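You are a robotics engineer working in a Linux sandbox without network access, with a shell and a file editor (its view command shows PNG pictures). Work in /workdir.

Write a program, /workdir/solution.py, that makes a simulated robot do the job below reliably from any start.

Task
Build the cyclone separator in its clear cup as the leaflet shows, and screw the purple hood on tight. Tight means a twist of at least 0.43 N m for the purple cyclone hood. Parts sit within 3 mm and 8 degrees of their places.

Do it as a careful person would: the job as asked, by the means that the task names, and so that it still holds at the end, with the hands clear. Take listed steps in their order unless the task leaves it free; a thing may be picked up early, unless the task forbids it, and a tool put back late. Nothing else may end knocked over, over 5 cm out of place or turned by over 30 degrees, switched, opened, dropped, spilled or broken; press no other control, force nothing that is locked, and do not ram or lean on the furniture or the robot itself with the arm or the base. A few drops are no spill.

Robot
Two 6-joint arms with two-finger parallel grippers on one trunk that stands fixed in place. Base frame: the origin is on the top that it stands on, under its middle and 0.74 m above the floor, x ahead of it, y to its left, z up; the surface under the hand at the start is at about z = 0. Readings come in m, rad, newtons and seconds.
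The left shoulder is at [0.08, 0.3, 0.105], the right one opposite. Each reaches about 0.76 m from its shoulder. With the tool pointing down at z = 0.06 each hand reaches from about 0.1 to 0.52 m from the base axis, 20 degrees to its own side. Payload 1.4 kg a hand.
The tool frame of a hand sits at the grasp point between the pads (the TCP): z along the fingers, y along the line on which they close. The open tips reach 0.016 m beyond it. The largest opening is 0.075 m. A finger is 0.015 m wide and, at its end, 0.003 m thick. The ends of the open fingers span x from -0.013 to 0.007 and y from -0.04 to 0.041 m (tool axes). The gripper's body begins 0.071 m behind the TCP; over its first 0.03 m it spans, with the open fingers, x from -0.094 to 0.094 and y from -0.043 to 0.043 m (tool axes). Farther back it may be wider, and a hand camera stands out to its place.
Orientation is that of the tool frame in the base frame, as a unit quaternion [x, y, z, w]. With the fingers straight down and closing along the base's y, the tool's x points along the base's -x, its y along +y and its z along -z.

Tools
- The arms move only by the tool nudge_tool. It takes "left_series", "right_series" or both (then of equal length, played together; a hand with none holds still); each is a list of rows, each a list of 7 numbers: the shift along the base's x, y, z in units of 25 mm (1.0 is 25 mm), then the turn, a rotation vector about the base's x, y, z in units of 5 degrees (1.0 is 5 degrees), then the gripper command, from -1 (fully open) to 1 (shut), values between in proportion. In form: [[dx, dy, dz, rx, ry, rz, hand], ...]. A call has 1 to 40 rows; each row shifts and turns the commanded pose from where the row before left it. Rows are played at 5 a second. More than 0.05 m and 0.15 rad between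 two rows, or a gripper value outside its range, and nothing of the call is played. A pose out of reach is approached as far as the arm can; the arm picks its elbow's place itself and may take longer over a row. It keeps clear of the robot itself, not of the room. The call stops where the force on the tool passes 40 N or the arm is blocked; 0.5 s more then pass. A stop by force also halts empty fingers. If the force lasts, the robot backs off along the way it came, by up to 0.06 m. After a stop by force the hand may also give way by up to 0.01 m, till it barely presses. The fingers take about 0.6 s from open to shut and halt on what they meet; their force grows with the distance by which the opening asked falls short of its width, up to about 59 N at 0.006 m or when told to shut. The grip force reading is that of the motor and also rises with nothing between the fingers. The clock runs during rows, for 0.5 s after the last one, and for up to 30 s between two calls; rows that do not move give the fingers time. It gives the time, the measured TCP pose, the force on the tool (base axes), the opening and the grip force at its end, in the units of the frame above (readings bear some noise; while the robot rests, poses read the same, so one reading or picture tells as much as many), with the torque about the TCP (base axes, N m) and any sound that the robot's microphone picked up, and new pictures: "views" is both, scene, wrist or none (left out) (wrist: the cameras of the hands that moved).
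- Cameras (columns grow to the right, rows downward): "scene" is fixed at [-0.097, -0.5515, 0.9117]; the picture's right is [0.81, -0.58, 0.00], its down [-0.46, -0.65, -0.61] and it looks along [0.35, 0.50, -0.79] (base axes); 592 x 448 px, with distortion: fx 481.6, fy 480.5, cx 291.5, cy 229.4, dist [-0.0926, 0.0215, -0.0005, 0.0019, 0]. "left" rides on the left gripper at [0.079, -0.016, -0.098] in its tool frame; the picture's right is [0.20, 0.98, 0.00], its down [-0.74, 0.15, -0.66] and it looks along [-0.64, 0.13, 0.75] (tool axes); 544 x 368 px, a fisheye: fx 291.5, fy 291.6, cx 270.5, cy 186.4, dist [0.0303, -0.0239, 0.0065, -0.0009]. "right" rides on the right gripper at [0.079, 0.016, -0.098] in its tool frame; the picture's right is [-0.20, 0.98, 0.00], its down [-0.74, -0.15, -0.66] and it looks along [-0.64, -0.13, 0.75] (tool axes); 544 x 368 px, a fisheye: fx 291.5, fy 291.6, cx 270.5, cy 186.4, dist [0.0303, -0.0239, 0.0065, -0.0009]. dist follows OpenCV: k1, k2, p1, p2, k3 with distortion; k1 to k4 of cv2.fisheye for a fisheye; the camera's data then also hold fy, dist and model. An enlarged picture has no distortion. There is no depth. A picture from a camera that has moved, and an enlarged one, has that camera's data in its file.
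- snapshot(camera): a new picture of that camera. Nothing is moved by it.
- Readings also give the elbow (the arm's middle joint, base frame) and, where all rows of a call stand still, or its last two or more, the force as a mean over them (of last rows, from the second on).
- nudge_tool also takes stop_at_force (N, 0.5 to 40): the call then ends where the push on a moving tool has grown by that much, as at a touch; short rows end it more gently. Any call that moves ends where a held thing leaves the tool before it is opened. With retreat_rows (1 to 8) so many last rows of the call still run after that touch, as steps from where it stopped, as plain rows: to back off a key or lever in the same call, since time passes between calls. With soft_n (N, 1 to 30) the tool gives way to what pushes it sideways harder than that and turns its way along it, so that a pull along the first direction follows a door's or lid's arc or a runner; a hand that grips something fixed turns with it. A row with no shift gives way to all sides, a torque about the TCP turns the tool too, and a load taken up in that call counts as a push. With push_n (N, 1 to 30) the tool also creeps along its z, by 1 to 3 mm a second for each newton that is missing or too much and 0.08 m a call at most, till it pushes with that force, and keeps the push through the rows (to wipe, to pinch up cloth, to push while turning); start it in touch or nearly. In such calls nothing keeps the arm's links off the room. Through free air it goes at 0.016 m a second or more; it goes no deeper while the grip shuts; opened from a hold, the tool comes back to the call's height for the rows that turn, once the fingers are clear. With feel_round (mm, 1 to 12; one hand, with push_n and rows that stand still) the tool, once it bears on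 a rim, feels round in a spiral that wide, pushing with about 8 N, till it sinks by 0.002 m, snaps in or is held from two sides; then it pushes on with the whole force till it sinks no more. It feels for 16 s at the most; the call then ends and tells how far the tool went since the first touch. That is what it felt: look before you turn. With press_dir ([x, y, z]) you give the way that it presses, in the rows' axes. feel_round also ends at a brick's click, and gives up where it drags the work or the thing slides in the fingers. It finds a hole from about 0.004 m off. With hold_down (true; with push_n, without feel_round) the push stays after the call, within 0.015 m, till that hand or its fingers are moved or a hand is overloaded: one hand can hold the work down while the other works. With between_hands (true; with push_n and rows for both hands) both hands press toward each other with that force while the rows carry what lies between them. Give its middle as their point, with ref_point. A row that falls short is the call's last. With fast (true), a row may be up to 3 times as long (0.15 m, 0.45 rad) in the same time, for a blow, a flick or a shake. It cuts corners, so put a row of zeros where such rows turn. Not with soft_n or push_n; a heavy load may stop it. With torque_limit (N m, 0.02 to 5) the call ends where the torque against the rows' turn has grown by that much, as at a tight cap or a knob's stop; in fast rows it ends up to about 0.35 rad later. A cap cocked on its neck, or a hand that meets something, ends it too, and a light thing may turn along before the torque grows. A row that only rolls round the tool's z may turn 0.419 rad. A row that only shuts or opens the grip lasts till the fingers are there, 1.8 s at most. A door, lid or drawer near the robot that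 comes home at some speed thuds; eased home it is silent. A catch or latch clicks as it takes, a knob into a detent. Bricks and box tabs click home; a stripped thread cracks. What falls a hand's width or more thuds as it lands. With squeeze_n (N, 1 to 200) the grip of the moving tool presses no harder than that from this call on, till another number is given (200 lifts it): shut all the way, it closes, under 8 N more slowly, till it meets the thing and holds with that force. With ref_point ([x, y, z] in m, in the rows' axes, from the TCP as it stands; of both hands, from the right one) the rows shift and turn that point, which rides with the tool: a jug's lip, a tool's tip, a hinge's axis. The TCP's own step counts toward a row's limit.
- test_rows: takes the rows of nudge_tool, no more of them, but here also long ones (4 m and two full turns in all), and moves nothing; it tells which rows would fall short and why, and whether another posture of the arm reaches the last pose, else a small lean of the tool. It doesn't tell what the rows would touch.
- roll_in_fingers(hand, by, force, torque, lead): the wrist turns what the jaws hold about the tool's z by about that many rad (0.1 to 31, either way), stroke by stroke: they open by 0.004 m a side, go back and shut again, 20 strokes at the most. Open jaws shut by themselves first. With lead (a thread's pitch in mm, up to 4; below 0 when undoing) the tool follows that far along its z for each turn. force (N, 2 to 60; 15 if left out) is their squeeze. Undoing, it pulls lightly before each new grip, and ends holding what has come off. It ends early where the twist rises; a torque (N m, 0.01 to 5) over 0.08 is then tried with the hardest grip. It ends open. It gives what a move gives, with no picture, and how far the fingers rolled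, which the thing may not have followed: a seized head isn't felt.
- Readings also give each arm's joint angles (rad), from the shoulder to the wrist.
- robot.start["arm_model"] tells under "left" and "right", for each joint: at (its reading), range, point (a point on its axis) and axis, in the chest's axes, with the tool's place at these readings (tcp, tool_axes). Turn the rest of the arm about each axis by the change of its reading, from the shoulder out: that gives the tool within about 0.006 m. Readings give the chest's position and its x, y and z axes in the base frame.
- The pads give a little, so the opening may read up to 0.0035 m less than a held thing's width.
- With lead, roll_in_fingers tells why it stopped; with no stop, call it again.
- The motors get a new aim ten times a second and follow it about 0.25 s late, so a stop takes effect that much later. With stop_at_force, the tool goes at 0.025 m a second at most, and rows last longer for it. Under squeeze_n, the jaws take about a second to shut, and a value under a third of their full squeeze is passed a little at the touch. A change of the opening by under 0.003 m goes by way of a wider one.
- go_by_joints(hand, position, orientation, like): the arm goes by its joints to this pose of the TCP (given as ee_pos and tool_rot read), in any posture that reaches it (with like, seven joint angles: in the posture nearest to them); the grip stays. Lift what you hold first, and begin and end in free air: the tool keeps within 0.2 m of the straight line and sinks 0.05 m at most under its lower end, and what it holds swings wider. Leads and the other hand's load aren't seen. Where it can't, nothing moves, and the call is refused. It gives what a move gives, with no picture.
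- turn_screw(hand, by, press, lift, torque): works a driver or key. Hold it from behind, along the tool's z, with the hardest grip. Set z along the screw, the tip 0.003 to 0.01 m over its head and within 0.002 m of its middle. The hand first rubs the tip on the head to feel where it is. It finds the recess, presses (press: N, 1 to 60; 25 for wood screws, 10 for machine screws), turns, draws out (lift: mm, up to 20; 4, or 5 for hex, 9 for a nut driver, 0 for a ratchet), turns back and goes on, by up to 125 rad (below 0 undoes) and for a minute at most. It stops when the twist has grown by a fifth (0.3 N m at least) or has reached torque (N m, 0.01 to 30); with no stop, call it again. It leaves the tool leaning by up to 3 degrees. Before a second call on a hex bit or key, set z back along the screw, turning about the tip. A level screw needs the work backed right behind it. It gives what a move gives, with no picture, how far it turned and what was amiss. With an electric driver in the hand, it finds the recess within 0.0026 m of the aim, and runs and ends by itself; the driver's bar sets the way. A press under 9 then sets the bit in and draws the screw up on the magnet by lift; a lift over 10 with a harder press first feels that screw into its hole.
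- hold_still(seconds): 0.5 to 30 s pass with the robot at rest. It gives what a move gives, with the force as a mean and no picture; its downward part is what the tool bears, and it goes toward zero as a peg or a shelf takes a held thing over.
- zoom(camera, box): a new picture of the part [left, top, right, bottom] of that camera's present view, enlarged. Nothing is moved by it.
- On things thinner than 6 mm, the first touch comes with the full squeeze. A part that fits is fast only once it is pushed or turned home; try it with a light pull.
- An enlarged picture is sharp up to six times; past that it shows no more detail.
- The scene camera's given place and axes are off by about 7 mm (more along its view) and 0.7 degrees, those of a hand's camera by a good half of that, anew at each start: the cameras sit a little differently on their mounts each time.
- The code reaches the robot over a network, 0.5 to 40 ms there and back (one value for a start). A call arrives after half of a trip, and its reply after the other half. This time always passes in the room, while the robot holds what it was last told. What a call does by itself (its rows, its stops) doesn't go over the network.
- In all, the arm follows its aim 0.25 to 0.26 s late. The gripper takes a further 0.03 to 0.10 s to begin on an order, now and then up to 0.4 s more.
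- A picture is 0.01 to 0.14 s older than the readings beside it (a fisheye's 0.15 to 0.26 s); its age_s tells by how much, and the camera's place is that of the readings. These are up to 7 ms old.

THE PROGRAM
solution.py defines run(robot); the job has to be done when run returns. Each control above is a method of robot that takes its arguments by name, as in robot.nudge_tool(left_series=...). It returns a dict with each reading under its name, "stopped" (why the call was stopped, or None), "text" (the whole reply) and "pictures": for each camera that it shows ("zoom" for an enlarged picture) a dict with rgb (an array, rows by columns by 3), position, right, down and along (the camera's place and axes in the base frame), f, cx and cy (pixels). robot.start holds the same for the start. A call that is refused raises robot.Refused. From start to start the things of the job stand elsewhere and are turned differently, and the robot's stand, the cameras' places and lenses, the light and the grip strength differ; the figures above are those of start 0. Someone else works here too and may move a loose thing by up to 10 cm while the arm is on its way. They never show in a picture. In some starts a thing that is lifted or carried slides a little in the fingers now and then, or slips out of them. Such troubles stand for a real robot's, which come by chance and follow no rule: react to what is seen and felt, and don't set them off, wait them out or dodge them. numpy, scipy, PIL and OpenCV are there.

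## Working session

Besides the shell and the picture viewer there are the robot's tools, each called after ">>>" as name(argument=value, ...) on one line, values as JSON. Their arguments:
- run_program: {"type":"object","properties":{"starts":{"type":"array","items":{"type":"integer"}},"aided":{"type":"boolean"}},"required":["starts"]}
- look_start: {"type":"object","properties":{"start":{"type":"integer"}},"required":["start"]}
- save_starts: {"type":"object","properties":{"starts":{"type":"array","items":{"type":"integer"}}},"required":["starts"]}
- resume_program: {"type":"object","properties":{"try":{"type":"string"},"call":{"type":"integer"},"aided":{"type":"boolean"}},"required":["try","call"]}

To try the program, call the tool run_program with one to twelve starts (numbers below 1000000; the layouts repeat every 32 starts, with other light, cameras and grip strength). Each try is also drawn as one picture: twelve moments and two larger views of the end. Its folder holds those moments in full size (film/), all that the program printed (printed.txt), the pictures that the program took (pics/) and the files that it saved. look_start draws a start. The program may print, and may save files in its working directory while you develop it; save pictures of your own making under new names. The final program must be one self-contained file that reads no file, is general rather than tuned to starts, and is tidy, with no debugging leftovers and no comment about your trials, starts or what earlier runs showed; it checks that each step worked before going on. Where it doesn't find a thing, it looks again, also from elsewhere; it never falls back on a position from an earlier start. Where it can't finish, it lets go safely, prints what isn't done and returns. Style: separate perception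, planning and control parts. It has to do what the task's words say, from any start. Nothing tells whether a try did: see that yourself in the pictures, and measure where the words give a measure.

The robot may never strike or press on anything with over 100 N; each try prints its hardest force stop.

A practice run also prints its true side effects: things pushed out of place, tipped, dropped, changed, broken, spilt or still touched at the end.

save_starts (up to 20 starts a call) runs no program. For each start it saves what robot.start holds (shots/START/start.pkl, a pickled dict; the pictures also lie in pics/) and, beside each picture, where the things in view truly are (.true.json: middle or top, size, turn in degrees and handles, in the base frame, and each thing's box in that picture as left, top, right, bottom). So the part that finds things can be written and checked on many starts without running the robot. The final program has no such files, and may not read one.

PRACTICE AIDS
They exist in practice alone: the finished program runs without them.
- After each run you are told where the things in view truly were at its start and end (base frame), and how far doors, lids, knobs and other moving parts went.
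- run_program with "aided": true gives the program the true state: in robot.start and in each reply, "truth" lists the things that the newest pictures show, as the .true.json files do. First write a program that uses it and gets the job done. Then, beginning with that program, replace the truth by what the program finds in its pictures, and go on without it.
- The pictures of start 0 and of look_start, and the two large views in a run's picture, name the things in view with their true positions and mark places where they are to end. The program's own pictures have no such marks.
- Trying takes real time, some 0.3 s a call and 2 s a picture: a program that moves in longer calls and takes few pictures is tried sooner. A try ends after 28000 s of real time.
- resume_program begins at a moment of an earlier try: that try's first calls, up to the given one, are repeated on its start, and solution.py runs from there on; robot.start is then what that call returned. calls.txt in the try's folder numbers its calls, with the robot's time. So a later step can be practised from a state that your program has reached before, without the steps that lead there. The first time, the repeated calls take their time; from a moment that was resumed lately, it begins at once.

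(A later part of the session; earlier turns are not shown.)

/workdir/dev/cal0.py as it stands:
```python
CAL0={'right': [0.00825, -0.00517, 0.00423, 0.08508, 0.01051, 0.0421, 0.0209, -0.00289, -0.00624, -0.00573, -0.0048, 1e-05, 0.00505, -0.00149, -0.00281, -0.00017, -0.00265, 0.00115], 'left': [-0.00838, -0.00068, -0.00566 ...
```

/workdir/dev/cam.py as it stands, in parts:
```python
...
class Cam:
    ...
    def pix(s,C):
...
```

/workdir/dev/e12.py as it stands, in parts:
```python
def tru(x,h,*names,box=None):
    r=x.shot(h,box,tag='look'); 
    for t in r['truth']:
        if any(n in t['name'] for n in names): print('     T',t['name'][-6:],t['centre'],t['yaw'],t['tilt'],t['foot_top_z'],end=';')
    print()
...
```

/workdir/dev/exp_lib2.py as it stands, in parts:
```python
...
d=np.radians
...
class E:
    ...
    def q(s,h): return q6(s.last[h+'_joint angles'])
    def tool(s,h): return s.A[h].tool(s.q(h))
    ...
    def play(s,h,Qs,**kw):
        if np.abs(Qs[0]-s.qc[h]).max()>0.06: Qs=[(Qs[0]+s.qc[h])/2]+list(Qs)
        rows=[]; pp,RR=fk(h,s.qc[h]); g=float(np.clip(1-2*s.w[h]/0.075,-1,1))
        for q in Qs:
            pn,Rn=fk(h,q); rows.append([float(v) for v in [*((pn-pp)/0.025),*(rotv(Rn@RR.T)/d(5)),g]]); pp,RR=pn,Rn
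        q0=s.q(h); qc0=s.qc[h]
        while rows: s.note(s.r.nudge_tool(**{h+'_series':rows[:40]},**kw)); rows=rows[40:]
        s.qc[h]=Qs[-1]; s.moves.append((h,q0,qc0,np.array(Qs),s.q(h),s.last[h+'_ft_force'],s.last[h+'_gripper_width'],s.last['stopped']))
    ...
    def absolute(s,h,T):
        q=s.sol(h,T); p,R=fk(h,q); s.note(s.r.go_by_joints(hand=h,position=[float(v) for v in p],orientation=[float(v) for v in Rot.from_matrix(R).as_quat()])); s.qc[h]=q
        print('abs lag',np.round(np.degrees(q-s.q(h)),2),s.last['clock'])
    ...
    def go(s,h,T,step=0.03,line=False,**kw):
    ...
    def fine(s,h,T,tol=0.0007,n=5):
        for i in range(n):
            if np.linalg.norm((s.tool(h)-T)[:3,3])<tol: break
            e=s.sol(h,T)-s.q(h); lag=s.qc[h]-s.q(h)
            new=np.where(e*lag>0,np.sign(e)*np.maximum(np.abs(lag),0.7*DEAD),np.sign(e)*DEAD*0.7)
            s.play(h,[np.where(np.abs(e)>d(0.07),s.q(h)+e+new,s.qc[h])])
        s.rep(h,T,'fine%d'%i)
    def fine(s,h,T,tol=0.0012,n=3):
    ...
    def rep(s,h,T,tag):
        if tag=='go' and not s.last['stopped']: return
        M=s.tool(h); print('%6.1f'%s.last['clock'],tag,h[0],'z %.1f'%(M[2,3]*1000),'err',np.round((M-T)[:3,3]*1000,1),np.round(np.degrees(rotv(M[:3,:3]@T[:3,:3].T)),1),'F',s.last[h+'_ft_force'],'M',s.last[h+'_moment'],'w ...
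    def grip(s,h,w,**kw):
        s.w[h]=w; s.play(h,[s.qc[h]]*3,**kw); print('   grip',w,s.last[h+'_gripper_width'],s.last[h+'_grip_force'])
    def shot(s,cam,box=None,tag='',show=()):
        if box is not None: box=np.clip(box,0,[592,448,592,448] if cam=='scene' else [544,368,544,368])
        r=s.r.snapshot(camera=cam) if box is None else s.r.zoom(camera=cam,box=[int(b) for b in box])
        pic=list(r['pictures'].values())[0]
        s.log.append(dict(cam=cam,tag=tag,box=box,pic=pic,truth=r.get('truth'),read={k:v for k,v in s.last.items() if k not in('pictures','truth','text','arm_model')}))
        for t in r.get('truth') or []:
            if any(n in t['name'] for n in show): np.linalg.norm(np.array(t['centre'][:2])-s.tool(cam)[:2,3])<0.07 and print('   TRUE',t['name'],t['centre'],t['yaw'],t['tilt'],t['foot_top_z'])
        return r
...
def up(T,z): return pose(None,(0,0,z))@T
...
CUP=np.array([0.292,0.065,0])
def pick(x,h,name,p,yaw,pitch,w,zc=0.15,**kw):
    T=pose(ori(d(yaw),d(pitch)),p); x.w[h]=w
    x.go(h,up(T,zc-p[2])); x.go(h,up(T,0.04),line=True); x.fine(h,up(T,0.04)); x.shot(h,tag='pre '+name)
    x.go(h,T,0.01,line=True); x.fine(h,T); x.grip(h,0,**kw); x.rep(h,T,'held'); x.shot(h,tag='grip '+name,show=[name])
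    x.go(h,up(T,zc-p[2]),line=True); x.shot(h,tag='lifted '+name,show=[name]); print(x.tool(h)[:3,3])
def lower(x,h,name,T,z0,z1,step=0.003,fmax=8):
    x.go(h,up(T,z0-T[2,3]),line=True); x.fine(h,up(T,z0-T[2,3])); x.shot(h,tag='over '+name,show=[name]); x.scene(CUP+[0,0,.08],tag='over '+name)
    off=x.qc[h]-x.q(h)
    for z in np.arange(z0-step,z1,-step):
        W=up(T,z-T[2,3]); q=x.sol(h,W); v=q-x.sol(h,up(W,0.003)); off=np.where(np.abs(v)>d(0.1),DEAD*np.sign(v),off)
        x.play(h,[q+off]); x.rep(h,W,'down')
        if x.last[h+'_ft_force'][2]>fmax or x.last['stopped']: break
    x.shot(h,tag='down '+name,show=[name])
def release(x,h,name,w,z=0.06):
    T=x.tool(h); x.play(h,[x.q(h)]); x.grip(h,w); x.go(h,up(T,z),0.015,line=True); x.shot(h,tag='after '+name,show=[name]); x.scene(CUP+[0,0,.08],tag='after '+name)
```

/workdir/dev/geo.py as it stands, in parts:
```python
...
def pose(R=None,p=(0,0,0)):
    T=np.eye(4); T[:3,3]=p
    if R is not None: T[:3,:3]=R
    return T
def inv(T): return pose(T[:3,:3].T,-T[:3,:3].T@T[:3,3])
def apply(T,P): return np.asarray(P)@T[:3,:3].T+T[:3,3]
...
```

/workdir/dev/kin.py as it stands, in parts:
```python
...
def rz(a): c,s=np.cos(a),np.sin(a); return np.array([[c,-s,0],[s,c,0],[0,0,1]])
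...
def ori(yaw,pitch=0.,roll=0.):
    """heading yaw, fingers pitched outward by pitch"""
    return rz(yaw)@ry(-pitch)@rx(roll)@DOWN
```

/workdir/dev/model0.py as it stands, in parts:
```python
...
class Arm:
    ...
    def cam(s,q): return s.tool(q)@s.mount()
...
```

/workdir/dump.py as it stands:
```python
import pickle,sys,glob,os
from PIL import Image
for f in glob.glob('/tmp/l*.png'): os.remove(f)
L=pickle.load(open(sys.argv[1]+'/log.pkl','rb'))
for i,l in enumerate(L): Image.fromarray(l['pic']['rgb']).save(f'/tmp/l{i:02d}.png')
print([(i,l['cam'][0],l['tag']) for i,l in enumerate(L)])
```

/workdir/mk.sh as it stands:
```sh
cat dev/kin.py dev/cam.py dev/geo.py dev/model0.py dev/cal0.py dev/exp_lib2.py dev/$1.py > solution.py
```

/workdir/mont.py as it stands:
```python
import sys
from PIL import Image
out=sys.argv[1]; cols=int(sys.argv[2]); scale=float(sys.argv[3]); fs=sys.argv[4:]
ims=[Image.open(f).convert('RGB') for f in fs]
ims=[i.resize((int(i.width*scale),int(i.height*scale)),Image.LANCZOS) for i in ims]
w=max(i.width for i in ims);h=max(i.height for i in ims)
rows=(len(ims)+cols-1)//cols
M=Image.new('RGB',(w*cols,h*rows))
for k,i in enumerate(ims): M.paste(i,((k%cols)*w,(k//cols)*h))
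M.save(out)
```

```bash
cd /workdir && grep -v '^ *$' runs/018_start0/printed.txt | grep -v 'TRUE yellow'| cut -c1-200 ; python3 dump.py runs/018_start0|cut -c1-600;tail -1 runs/018_start0/calls.txt; python3 mont.py /tmp/m.png 4 0.85 /tmp/l0[0156].png /tmp/l1[0345].png
```

```text
abs lag [-0.01  0.25 -0.74  0.49 -0.12 -0.01] 130.4
     T shroud [0.295, 0.062, 0.086] 34.0 4 [0.056, 0.117];
     T shroud [0.295, 0.062, 0.086] 34.0 4 [0.056, 0.117];
abs lag [ 0.11 -0.14  0.48 -0.28  0.11  0.  ] 135.9
 142.6 fine[0.6] r z 139.4 err [-0.1  0.6 -0.6] [-0.5  0.1 -0. ] F [0.9, 1.2, 0.7] M [0.0, 0.03, 0.03] w 0.0 43.5 
 144.1 push r z 131.6 err [0.4 0.2 6.6] [ 0.5 -0.3  0. ] F [1.0, 1.5, 3.6] M [-0.03, 0.0, 0.05] w 0.0 43.3 
     T shroud [0.295, 0.062, 0.086] 34.0 4 [0.056, 0.117];
 145.9 push r z 129.9 err [-0.5  1.3 14.9] [ 1.4 -1.   0.1] F [0.2, -1.3, 9.9] M [-0.11, 0.12, 0.06] w 0.0 43.2 
     T shroud [0.295, 0.062, 0.086] 34.0 4 [0.056, 0.116];
 148.2 push r z 129.3 err [ 1.  -0.2 24.3] [ 2.3 -1.5 -0.2] F [-2.9, -4.1, 10.4] M [-0.15, 0.04, 0.01] w 0.0 44.0 
     T shroud [0.295, 0.062, 0.086] 34.0 4 [0.056, 0.116];
 150.8 push r z 128.3 err [ 3.   4.2 33.3] [ 3.6 -2.9 -0.2] F [-2.8, -4.3, 12.7] M [-0.16, 0.03, 0.04] w 0.0 43.9 
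     T shroud [0.295, 0.062, 0.086] 39.0 4 [0.057, 0.116];
     T shroud [0.295, 0.062, 0.086] 39.0 4 [0.057, 0.116];
 158.2 fine[1.0] r z 137.3 err [-0.9  0.4 -0.7] [-0.   0.6  0.1] F [2.9, 1.3, 0.5] M [0.0, 0.06, 0.0] w 0.0595 0.0 
 163.8 fine[2.2, 2.0, 2.1] r z 98.6 err [-1.7 -0.8  0.6] [-0.1  0.3 -0.1] F [-2.5, 0.4, 5.9] M [-0.17, 0.03, -0.03] w 0.0595 0.1 
   grip 0 0.0401 58.9
 165.1 held r z 98.5 err [ 0.3 -0.5  0.5] [ 0.  -0.2 -0. ] F [-0.9, 0.6, 4.3] M [-0.3, 0.18, -0.06] w 0.0401 58.9 
   TRUE purple cyclone hood [0.489, -0.269, 0.053] -121.0 0 [0.0, 0.106]
   TRUE purple cyclone hood [0.485, -0.269, 0.107] -121.0 1 [0.051, 0.162]
[ 0.48552024 -0.26915702  0.15258738]
     T e hood [0.291, 0.064, 0.174] -67.0 2 [0.119, 0.23];
 175.3 fine[0.9] r z 210.9 err [ 0.9  0.1 -4.1] [-0.6 -0.1 -0.3] F [-0.5, -0.4, -2.4] M [0.04, -0.01, -0.01] w 0.0401 58.9 
   TRUE purple cyclone hood [0.292, 0.066, 0.165] -26.0 1 [0.111, 0.219]
 176.2 down r z 204.4 err [-1.6 -1.4 -5.6] [-0.6  0.8  0.1] F [-0.5, -1.5, -1.9] M [0.0, -0.02, -0.02] w 0.0401 59.0 
 177.0 down r z 200.0 err [-0.8 -1.2 -5. ] [-0.8  0.8  0.2] F [0.7, 2.0, -0.5] M [-0.01, 0.0, -0.08] w 0.0401 59.0 
 177.8 down r z 197.7 err [-1.3 -2.  -2.3] [-0.5  0.6  0.2] F [2.5, 2.5, 2.8] M [-0.06, -0.05, -0.03] w 0.0401 59.0 
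 178.5 down r z 197.9 err [-1.5 -2.3  2.9] [0.1 0.3 0.2] F [0.9, 1.9, 3.3] M [-0.14, -0.08, -0.03] w 0.0401 58.9 
 179.3 down r z 196.9 err [-2.2 -3.3  6.9] [ 0.5 -0.   0.2] F [0.7, 1.3, 3.1] M [-0.18, -0.1, -0.06] w 0.0401 58.7 
 180.0 down r z 196.9 err [-2.5 -3.7 11.9] [ 1.  -0.4  0.2] F [-0.4, -0.8, 3.2] M [-0.29, -0.13, -0.05] w 0.0401 58.8 
 180.7 down r z 195.4 err [-2.6 -4.5 15.4] [ 1.3 -0.7  0.2] F [-1.0, 2.1, 5.6] M [-0.35, -0.17, -0.1] w 0.0401 58.7 
 181.5 down r z 194.2 err [-2.8 -3.7 19.2] [ 2.  -0.9  0.1] F [0.6, 0.9, 8.5] M [-0.37, -0.21, -0.08] w 0.0401 58.8 
   TRUE purple cyclone hood [0.29, 0.063, 0.15] -25.0 1 [0.095, 0.205]
     T shroud [0.295, 0.063, 0.09] 39.0 0 [0.065, 0.116];     T e hood [0.29, 0.063, 0.15] -25.0 1 [0.095, 0.205];
 182.7 turn 94 r z 187.2 err [-0.7  0.8  1. ] [ 0.5 -0.2  0.2] F [-0.8, -2.1, -1.8] M [0.05, 0.02, 0.09] w 0.0401 59.1 
     T shroud [0.295, 0.062, 0.086] 39.0 4 [0.056, 0.116];     T e hood [0.293, 0.064, 0.143] -32.0 1 [0.088, 0.197];
 183.9 turn 86 r z 188.0 err [-0.4  1.1  1.8] [ 0.3 -0.3  0.7] F [3.0, 2.3, 2.3] M [0.08, 0.06, 0.16] w 0.0401 59.5 
     T shroud [0.294, 0.062, 0.086] 34.0 4 [0.056, 0.117];     T e hood [0.293, 0.065, 0.142] -39.0 1 [0.087, 0.197];
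 185.1 turn 78 r z 187.5 err [-0.1  0.9  1.4] [ 0.4 -0.2  0.4] F [2.6, 2.5, 3.4] M [0.01, 0.04, 0.07] w 0.0401 59.0 
     T shroud [0.294, 0.063, 0.086] 34.0 4 [0.056, 0.117];     T e hood [0.294, 0.065, 0.143] -47.0 1 [0.088, 0.197];
 186.3 turn 70 r z 187.6 err [0.4 0.9 1.4] [ 0.4 -0.1  0.5] F [1.8, 3.4, 0.2] M [0.07, -0.01, 0.01] w 0.0401 58.9 
     T shroud [0.294, 0.063, 0.086] 34.0 4 [0.056, 0.117];     T e hood [0.293, 0.065, 0.142] -55.0 1 [0.087, 0.197];
 187.5 turn 62 r z 187.8 err [0.4 1.1 1.7] [ 0.3 -0.3  1.9] F [1.0, 0.3, 1.6] M [0.1, 0.05, 0.29] w 0.0401 59.1 
     T shroud [0.294, 0.063, 0.087] 33.0 5 [0.056, 0.117];     T e hood [0.294, 0.065, 0.142] -62.0 1 [0.087, 0.197];
 188.8 turn 54 r z 187.5 err [-0.1  1.1  1.4] [ 0.3 -0.5  0.4] F [-0.6, -0.1, -0.6] M [0.08, 0.01, 0.01] w 0.0401 58.6 
     T shroud [0.294, 0.063, 0.086] 33.0 4 [0.056, 0.117];     T e hood [0.293, 0.065, 0.142] -71.0 1 [0.088, 0.197];
 190.0 turn 46 r z 187.0 err [0.7 1.5 0.9] [ 0.2 -0.4  0.8] F [0.3, -3.8, -2.0] M [0.08, -0.01, 0.17] w 0.0401 58.7 
     T shroud [0.294, 0.063, 0.087] 33.0 5 [0.056, 0.117];     T e hood [0.294, 0.065, 0.142] -79.0 1 [0.087, 0.197];
 191.2 turn 38 r z 187.1 err [1.5 0.6 0.9] [ 0.1 -0.   0.3] F [0.4, -1.5, -0.8] M [0.03, -0.01, 0.05] w 0.0401 59.1 
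     T shroud [0.294, 0.063, 0.086] 33.0 4 [0.056, 0.117];     T e hood [0.294, 0.065, 0.142] -87.0 1 [0.087, 0.197];
 192.4 turn 30 r z 186.1 err [ 0.7  1.6 -0.1] [-0.2 -0.2  1.4] F [1.5, -0.5, 2.0] M [0.08, 0.16, 0.35] w 0.0401 59.5 
     T shroud [0.294, 0.063, 0.087] 33.0 5 [0.056, 0.117];     T e hood [0.294, 0.066, 0.141] -94.0 1 [0.086, 0.196];
 193.8 turn 22 r z 187.0 err [0.2 0.8 0.8] [-0.2 -0.6  0.8] F [0.2, -2.2, -1.9] M [0.08, -0.04, 0.08] w 0.0401 59.0 
     T shroud [0.294, 0.063, 0.087] 33.0 6 [0.055, 0.119];     T e hood [0.294, 0.065, 0.142] -103.0 1 [0.088, 0.197];
 195.0 turn 14 r z 185.3 err [ 0.8  1.3 -0.8] [-0.1 -0.1  0.3] F [1.9, 0.3, 0.4] M [0.0, 0.04, 0.08] w 0.0401 58.8 
     T shroud [0.294, 0.063, 0.086] 33.0 4 [0.056, 0.117];     T e hood [0.294, 0.065, 0.14] -111.0 1 [0.085, 0.196];
 196.2 turn 6 r z 186.2 err [-0.2  2.6  0. ] [-1.  -0.4  5.1] F [0.3, -3.1, -1.9] M [0.04, -0.09, 0.97] w 0.0401 59.4 
     T shroud [0.294, 0.063, 0.087] 33.0 6 [0.055, 0.119];     T e hood [0.294, 0.066, 0.141] -114.0 2 [0.087, 0.196];
[(0, 'l', 'look'), (1, 'l', 'look'), (2, 'l', 'look'), (3, 'l', 'look'), (4, 'l', 'look'), (5, 'l', 'look'), (6, 'l', 'look'), (7, 'r', 'pre hood'), (8, 'r', 'grip hood'), (9, 'r', 'lifted hood'), (10, 'l', 'look'), (11, 'r', 'over hood'), (12, 'r', 'down hood'), (13, 'l', 'look'), (14, 'l', 'look'), (15, 'l', 'look'), (16, 'l', 'look'), (17, 'l', 'look'), (18, 'l', 'look'), (19, 'l', 'look'), (20, 'l', 'look'), (21, 'l', 'look'), (22, 'l', 'look'), (23, 'l', 'look'), (24, 'l', 'look'), (25, 'l', 'look')]
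220 196.2 s zoom
```

View /tmp/m.png

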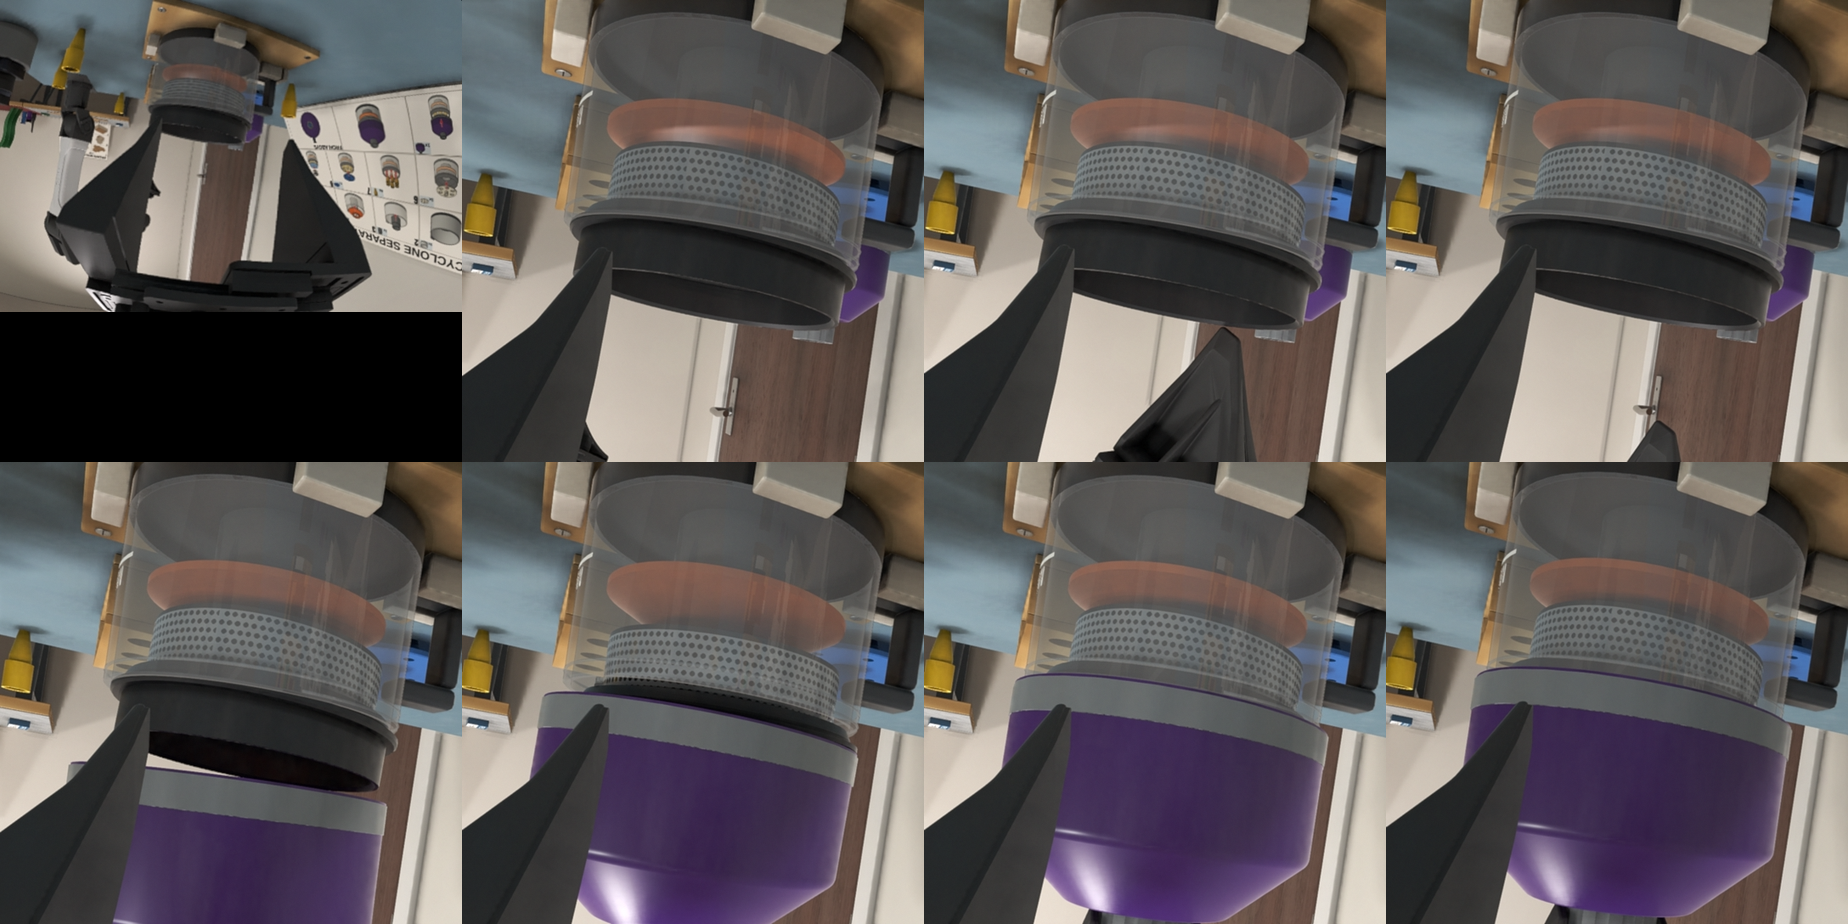

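```bash
cd /workdir && cat > dev/e13.py <<'E'
def tru(x,h,*names,box=None,tag='look'):
    r=x.shot(h,box,tag=tag); out=None
    for t in r['truth']:
        if any(n in t['name'] for n in names): print('     T',t['name'][-6:],t['centre'],t['yaw'],t['tilt'],t['foot_top_z'],end=';'); out=t
    if names: print()
    return out
def side(x,h,P,w=90):
    c=Cam(dict(position=[0,0,0],right=[1,0,0],down=[0,1,0],along=[0,0,1],f=291.5,cx=270.5,cy=186.4,model='fisheye',dist=[0.0303,-0.0239,0.0065,-0.0009]))
    u,v=c.pix(apply(inv(x.A[h].cam(x.q(h))),P)); u=np.clip(u,w,544-w); v=np.clip(v,w,368-w); return [u-w,v-w,u+w,v+w]
def script(x,robot):
    x.scene=lambda *a,**k:None; P=CUP+[0,0,0.085]
    h='right'; x.go(h,pose(ori(d(0),d(25)),(0.40,-0.295,0.2)),line=True); x.absolute(h,up(x.tool(h),-0.002))
    x.go(h,pose(ori(d(60),d(35)),(0.26,-0.08,0.2))); x.go(h,pose(ori(d(75),d(50)),(0.265,-0.04,0.12)))
    tru(x,h,tag='cup'); tru(x,h,box=side(x,h,P),tag='cup')
    for s in (-1,1): tru(x,h,box=side(x,h,P+[0.06*s,-0.015*s,0],31),tag='cup')
    x.go(h,pose(ori(d(75),d(50)),(0.25,-0.10,0.12)))
    h='left'; x.go(h,pose(ori(d(0),d(22)),(0.40,0.295,0.17)),line=True); x.absolute(h,up(x.tool(h),-0.002))
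    pick(x,h,'shroud',np.array([0.442,0.268,0.05])+rz(d(-10))@[0,0.055,0],-10,22,0.03,zc=0.17)
    T=pose(ori(d(-40),d(22)),CUP+[0,0,0.165]+rz(d(-40))@[0,0.055,0]); x.go(h,T); x.fine(h,T)
    t=tru(x,'right','shroud',box=side(x,'right',P+[0,0,0.04]),tag='held')
    for s in (-1,1): tru(x,'right',box=side(x,'right',P+[0.06*s,-0.015*s,0.05],31),tag='held')
    off=np.array([*(np.array(t['centre'][:2])-x.tool(h)[:2,3]),0]); T=pose(T[:3,:3],CUP-off+[0,0,0.16])
    lower(x,h,'shroud',T,0.13,0.09,step=0.004,fmax=5); tru(x,'right','shroud',box=side(x,'right',P),tag='down')
    release(x,h,'shroud',0.02,0.05); tru(x,'right','shroud',box=side(x,'right',P),tag='rel')
    for s in (-1,1): tru(x,'right',box=side(x,'right',P+[0.06*s,-0.015*s,0.0],31),tag='rel')
    x.w[h]=0.075; x.go(h,pose(ori(d(-40),d(35)),(0.29,0.22,0.2))); x.go(h,pose(ori(d(-75),d(50)),(0.27,0.215,0.125)))
    h='right'; x.go(h,pose(ori(d(25),d(35)),(0.36,-0.15,0.22)))
    pick(x,h,'hood',(0.489,-0.269,0.100),4,28,0.06,zc=0.16,squeeze_n=200)
    x.go(h,pose(ori(d(25),d(28)),(0.36,-0.15,0.23)))
    T=pose(ori(d(58),d(28)),CUP+[0,0,0.225]); x.go(h,T); tru(x,'left','hood',box=side(x,'left',P))
    T=pose(ori(d(100),d(28)),CUP+[0,0,0.218]); x.go(h,T,line=True)
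    lower(x,h,'hood',T,0.218,0.16,step=0.005,fmax=8)
    tru(x,'left','hood','shroud',box=side(x,'left',P))
    for k in range(6):
        z=x.tool(h)[2,3]
        for y in range(90,0,-10):
            T=pose(ori(d(y),d(28)),CUP+[0,0,z-0.008]); x.go(h,T,line=True); x.rep(h,T,'turn %d'%y)
            if y%30==10 or x.last[h+'_moment'][2]>0.3: tru(x,'left','hood','shroud',box=side(x,'left',P))
            if x.last[h+'_moment'][2]>0.6: return
        x.play(h,[x.q(h)]); x.grip(h,0.065); z=x.tool(h)[2,3]
        T=pose(ori(d(100),d(28)),CUP+[0,0,z+0.002]); x.go(h,T,line=True); x.grip(h,0)
E
sh mk.sh e13
```

```text
(no output)
```

>>> run_program(starts=[0], aided=true)

```text
start 0: the program ran to its end; ended at 44 s after 45 calls; force stops 0; side effects: none; picture: runs/019_start0/film.png
truly, at the start (base frame, m): grey dust tube middle [0.443, 0.103, 0.034], turned 120.0 degrees; orange dust skirt middle [0.258, 0.349, 0.014], turned 76.0 degrees; mesh shroud middle [0.442, 0.268, 0.025], turned 62.0 degrees; white cone deck middle [0.455, 0.441, 0.01], turned 142.0 degrees; yellow cyclone cone middle [0.076, -0.092, 0.027], turned 170.0 degrees; yellow cyclone cone middle [0.217, 0.243, 0.027], turned 12.0 degrees; yellow cyclone cone middle [0.13, 0.036, 0.027], turned -100.0 degrees; yellow cyclone cone middle [0.346, -0.145, 0.027], turned 173.0 degrees; yellow cyclone cone middle [0.172, -0.335, 0.027], turned -73.0 degrees; yellow cyclone cone middle [0.445, 0.02, 0.027], turned 63.0 degrees; blue vortex disc middle [0.427, -0.1, 0.018], turned -90.0 degrees; small pleated cartridge middle [0.301, -0.335, 0.015], turned 140.0 degrees; purple cyclone hood middle [0.489, -0.269, 0.053], turned -121.0 degrees; cone stand middle [0.282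, -0.13, 0.02], turned -90.0 degrees; clear cyclone cup middle [0.308, 0.065, 0.049], turned -90.0 degrees; cyclone leaflet middle [0.636, 0.065, 0.133], turned -90.0 degrees
truly, at the end (base frame, m): grey dust tube middle [0.443, 0.103, 0.034], turned 120.0 degrees; orange dust skirt middle [0.258, 0.349, 0.014], turned 76.0 degrees; mesh shroud middle [0.378, 0.241, 0.025], turned 62.0 degrees; yellow cyclone cone middle [0.076, -0.092, 0.027], turned 170.0 degrees; yellow cyclone cone middle [0.217, 0.243, 0.027], turned 12.0 degrees; yellow cyclone cone middle [0.13, 0.036, 0.027], turned -100.0 degrees; yellow cyclone cone middle [0.346, -0.145, 0.027], turned 173.0 degrees; yellow cyclone cone middle [0.172, -0.335, 0.027], turned -73.0 degrees; yellow cyclone cone middle [0.445, 0.02, 0.027], turned 63.0 degrees; blue vortex disc middle [0.427, -0.1, 0.018], turned -90.0 degrees; small pleated cartridge middle [0.301, -0.335, 0.015], turned 140.0 degrees; purple cyclone hood middle [0.489, -0.269, 0.053], turned -121.0 degrees; cone stand middle [0.282, -0.13, 0.02], turned -90.0 degrees; clear cyclone cup middle [0.308, 0.065, 0.049], turned -90.0 degrees; cyclone leaflet middle [0.636, 0.065, 0.133], turned -90.0 degrees
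```

```bash
cd /workdir && grep -v '^ *$' runs/019_start0/printed.txt | cut -c1-150 | head -12; python3 - <<'E'
s=open('/workdir/dev/e13.py').read()
s=s.replace("""    pick(x,h,'shroud',np.array([0.442,0.268,0.05])+rz(d(-10))@[0,0.055,0],-10,22,0.03,zc=0.17)""","""    x.go(h,pose(ori(d(-10),d(22)),(0.45,0.32,0.12))); t=tru(x,h,'shroud')
    pick(x,h,'shroud',np.array([*t['centre'][:2],0.05])+rz(d(-10))@[0,0.055,0],-10,22,0.03,zc=0.17)""")
open('/workdir/dev/e13.py','w').write(s)
E
sh mk.sh e13
```

```text
abs lag [ 0.   -0.13  0.26 -0.19  0.   -0.11] 3.1
abs lag [ 0.   -0.08  0.32 -0.18  0.06  0.  ] 13.7
  19.6 fine[1.4, 1.6, 1.1] l z 89.9 err [ 0.5  1.  -0.1] [-0.  -0.2 -0.2] F [0.9, 0.5, 0.1] M [0.02, 0.01, 0.03] w 0.0298 0.0 
  21.2 fine[0.3] l z 48.6 err [ 0.2  0.2 -1.4] [-0.1 -0.1  0. ] F [0.7, 0.0, 0.0] M [0.02, 0.05, -0.01] w 0.0298 0.0 
   grip 0 0.0001 45.6
  22.6 held l z 47.9 err [ 0.1  0.2 -2.1] [-0.1  0.   0. ] F [0.3, 0.1, -0.1] M [0.01, 0.0, -0.03] w 0.0001 45.6 
[0.45056125 0.32117966 0.16884247]
  31.3 fine[1.4, 1.2, 2.1] l z 164.9 err [-0.1 -0.5 -0.1] [ 0.1 -0.1 -0. ] F [0.6, -1.4, 1.3] M [-0.01, 0.02, 0.03] w 0.0001 45.2 
     T shroud [0.378, 0.241, 0.025] 62.0 0 [0.0, 0.05];
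  37.6 fine[32.8, 33.6, 33.2] l z 140.1 err [12.9 27.6 10.1] [-1.   0.2  0.3] F [0.1, 4.3, -2.2] M [-0.21, 0.04, 0.02] w 0.0001 45.3 
  38.3 down l z 140.1 err [12.9 27.6 14.1] [-1.   0.2  0.3] F [0.1, 4.6, -1.6] M [-0.21, 0.09, 0.05] w 0.0001 45.3 
  39.1 down l z 140.1 err [12.9 27.6 18.1] [-1.   0.2  0.3] F [-0.3, 4.0, -1.6] M [-0.23, 0.12, 0.03] w 0.0001 45.2 
```

>>> run_program(starts=[0], aided=true)

```text
start 0: the program ran to its end; ended at 176 s after 158 calls; force stops 0; side effects: cy hood is still touched; picture: runs/020_start0/film.png
truly, at the start (base frame, m): grey dust tube middle [0.443, 0.103, 0.034], turned 120.0 degrees; orange dust skirt middle [0.258, 0.349, 0.014], turned 76.0 degrees; mesh shroud middle [0.442, 0.268, 0.025], turned 62.0 degrees; white cone deck middle [0.455, 0.441, 0.01], turned 142.0 degrees; yellow cyclone cone middle [0.076, -0.092, 0.027], turned 170.0 degrees; yellow cyclone cone middle [0.217, 0.243, 0.027], turned 12.0 degrees; yellow cyclone cone middle [0.13, 0.036, 0.027], turned -100.0 degrees; yellow cyclone cone middle [0.346, -0.145, 0.027], turned 173.0 degrees; yellow cyclone cone middle [0.172, -0.335, 0.027], turned -73.0 degrees; yellow cyclone cone middle [0.445, 0.02, 0.027], turned 63.0 degrees; blue vortex disc middle [0.427, -0.1, 0.018], turned -90.0 degrees; small pleated cartridge middle [0.301, -0.335, 0.015], turned 140.0 degrees; purple cyclone hood middle [0.489, -0.269, 0.053], turned -121.0 degrees; cone stand middle [0.282, -0.13, 0.02], turned -90.0 degrees; clear cyclone cup middle [0.308, 0.065, 0.049], turned -90.0 degrees; cyclone leaflet middle [0.636, 0.065, 0.133], turned -90.0 degrees
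truly, at the end (base frame, m): grey dust tube middle [0.443, 0.103, 0.034], turned 120.0 degrees; orange dust skirt middle [0.258, 0.349, 0.014], turned 76.0 degrees; mesh shroud middle [0.292, 0.066, 0.084], turned 33.0 degrees; white cone deck middle [0.455, 0.441, 0.01], turned 142.0 degrees; yellow cyclone cone middle [0.076, -0.092, 0.027], turned 170.0 degrees; yellow cyclone cone middle [0.217, 0.243, 0.027], turned 12.0 degrees; yellow cyclone cone middle [0.13, 0.036, 0.027], turned -100.0 degrees; yellow cyclone cone middle [0.346, -0.145, 0.027], turned 173.0 degrees; yellow cyclone cone middle [0.172, -0.335, 0.027], turned -73.0 degrees; yellow cyclone cone middle [0.445, 0.02, 0.027], turned 63.0 degrees; blue vortex disc middle [0.427, -0.1, 0.018], turned -90.0 degrees; small pleated cartridge middle [0.301, -0.335, 0.015], turned 140.0 degrees; purple cyclone hood middle [0.292, 0.066, 0.132], turned -108.0 degrees; clear cyclone cup middle [0.308, 0.065, 0.049], turned -91.0 degrees; cone stand middle [0.282, -0.13, 0.02], turned -90.0 degrees; cyclone leaflet middle [0.636, 0.065, 0.133], turned -90.0 degrees
```

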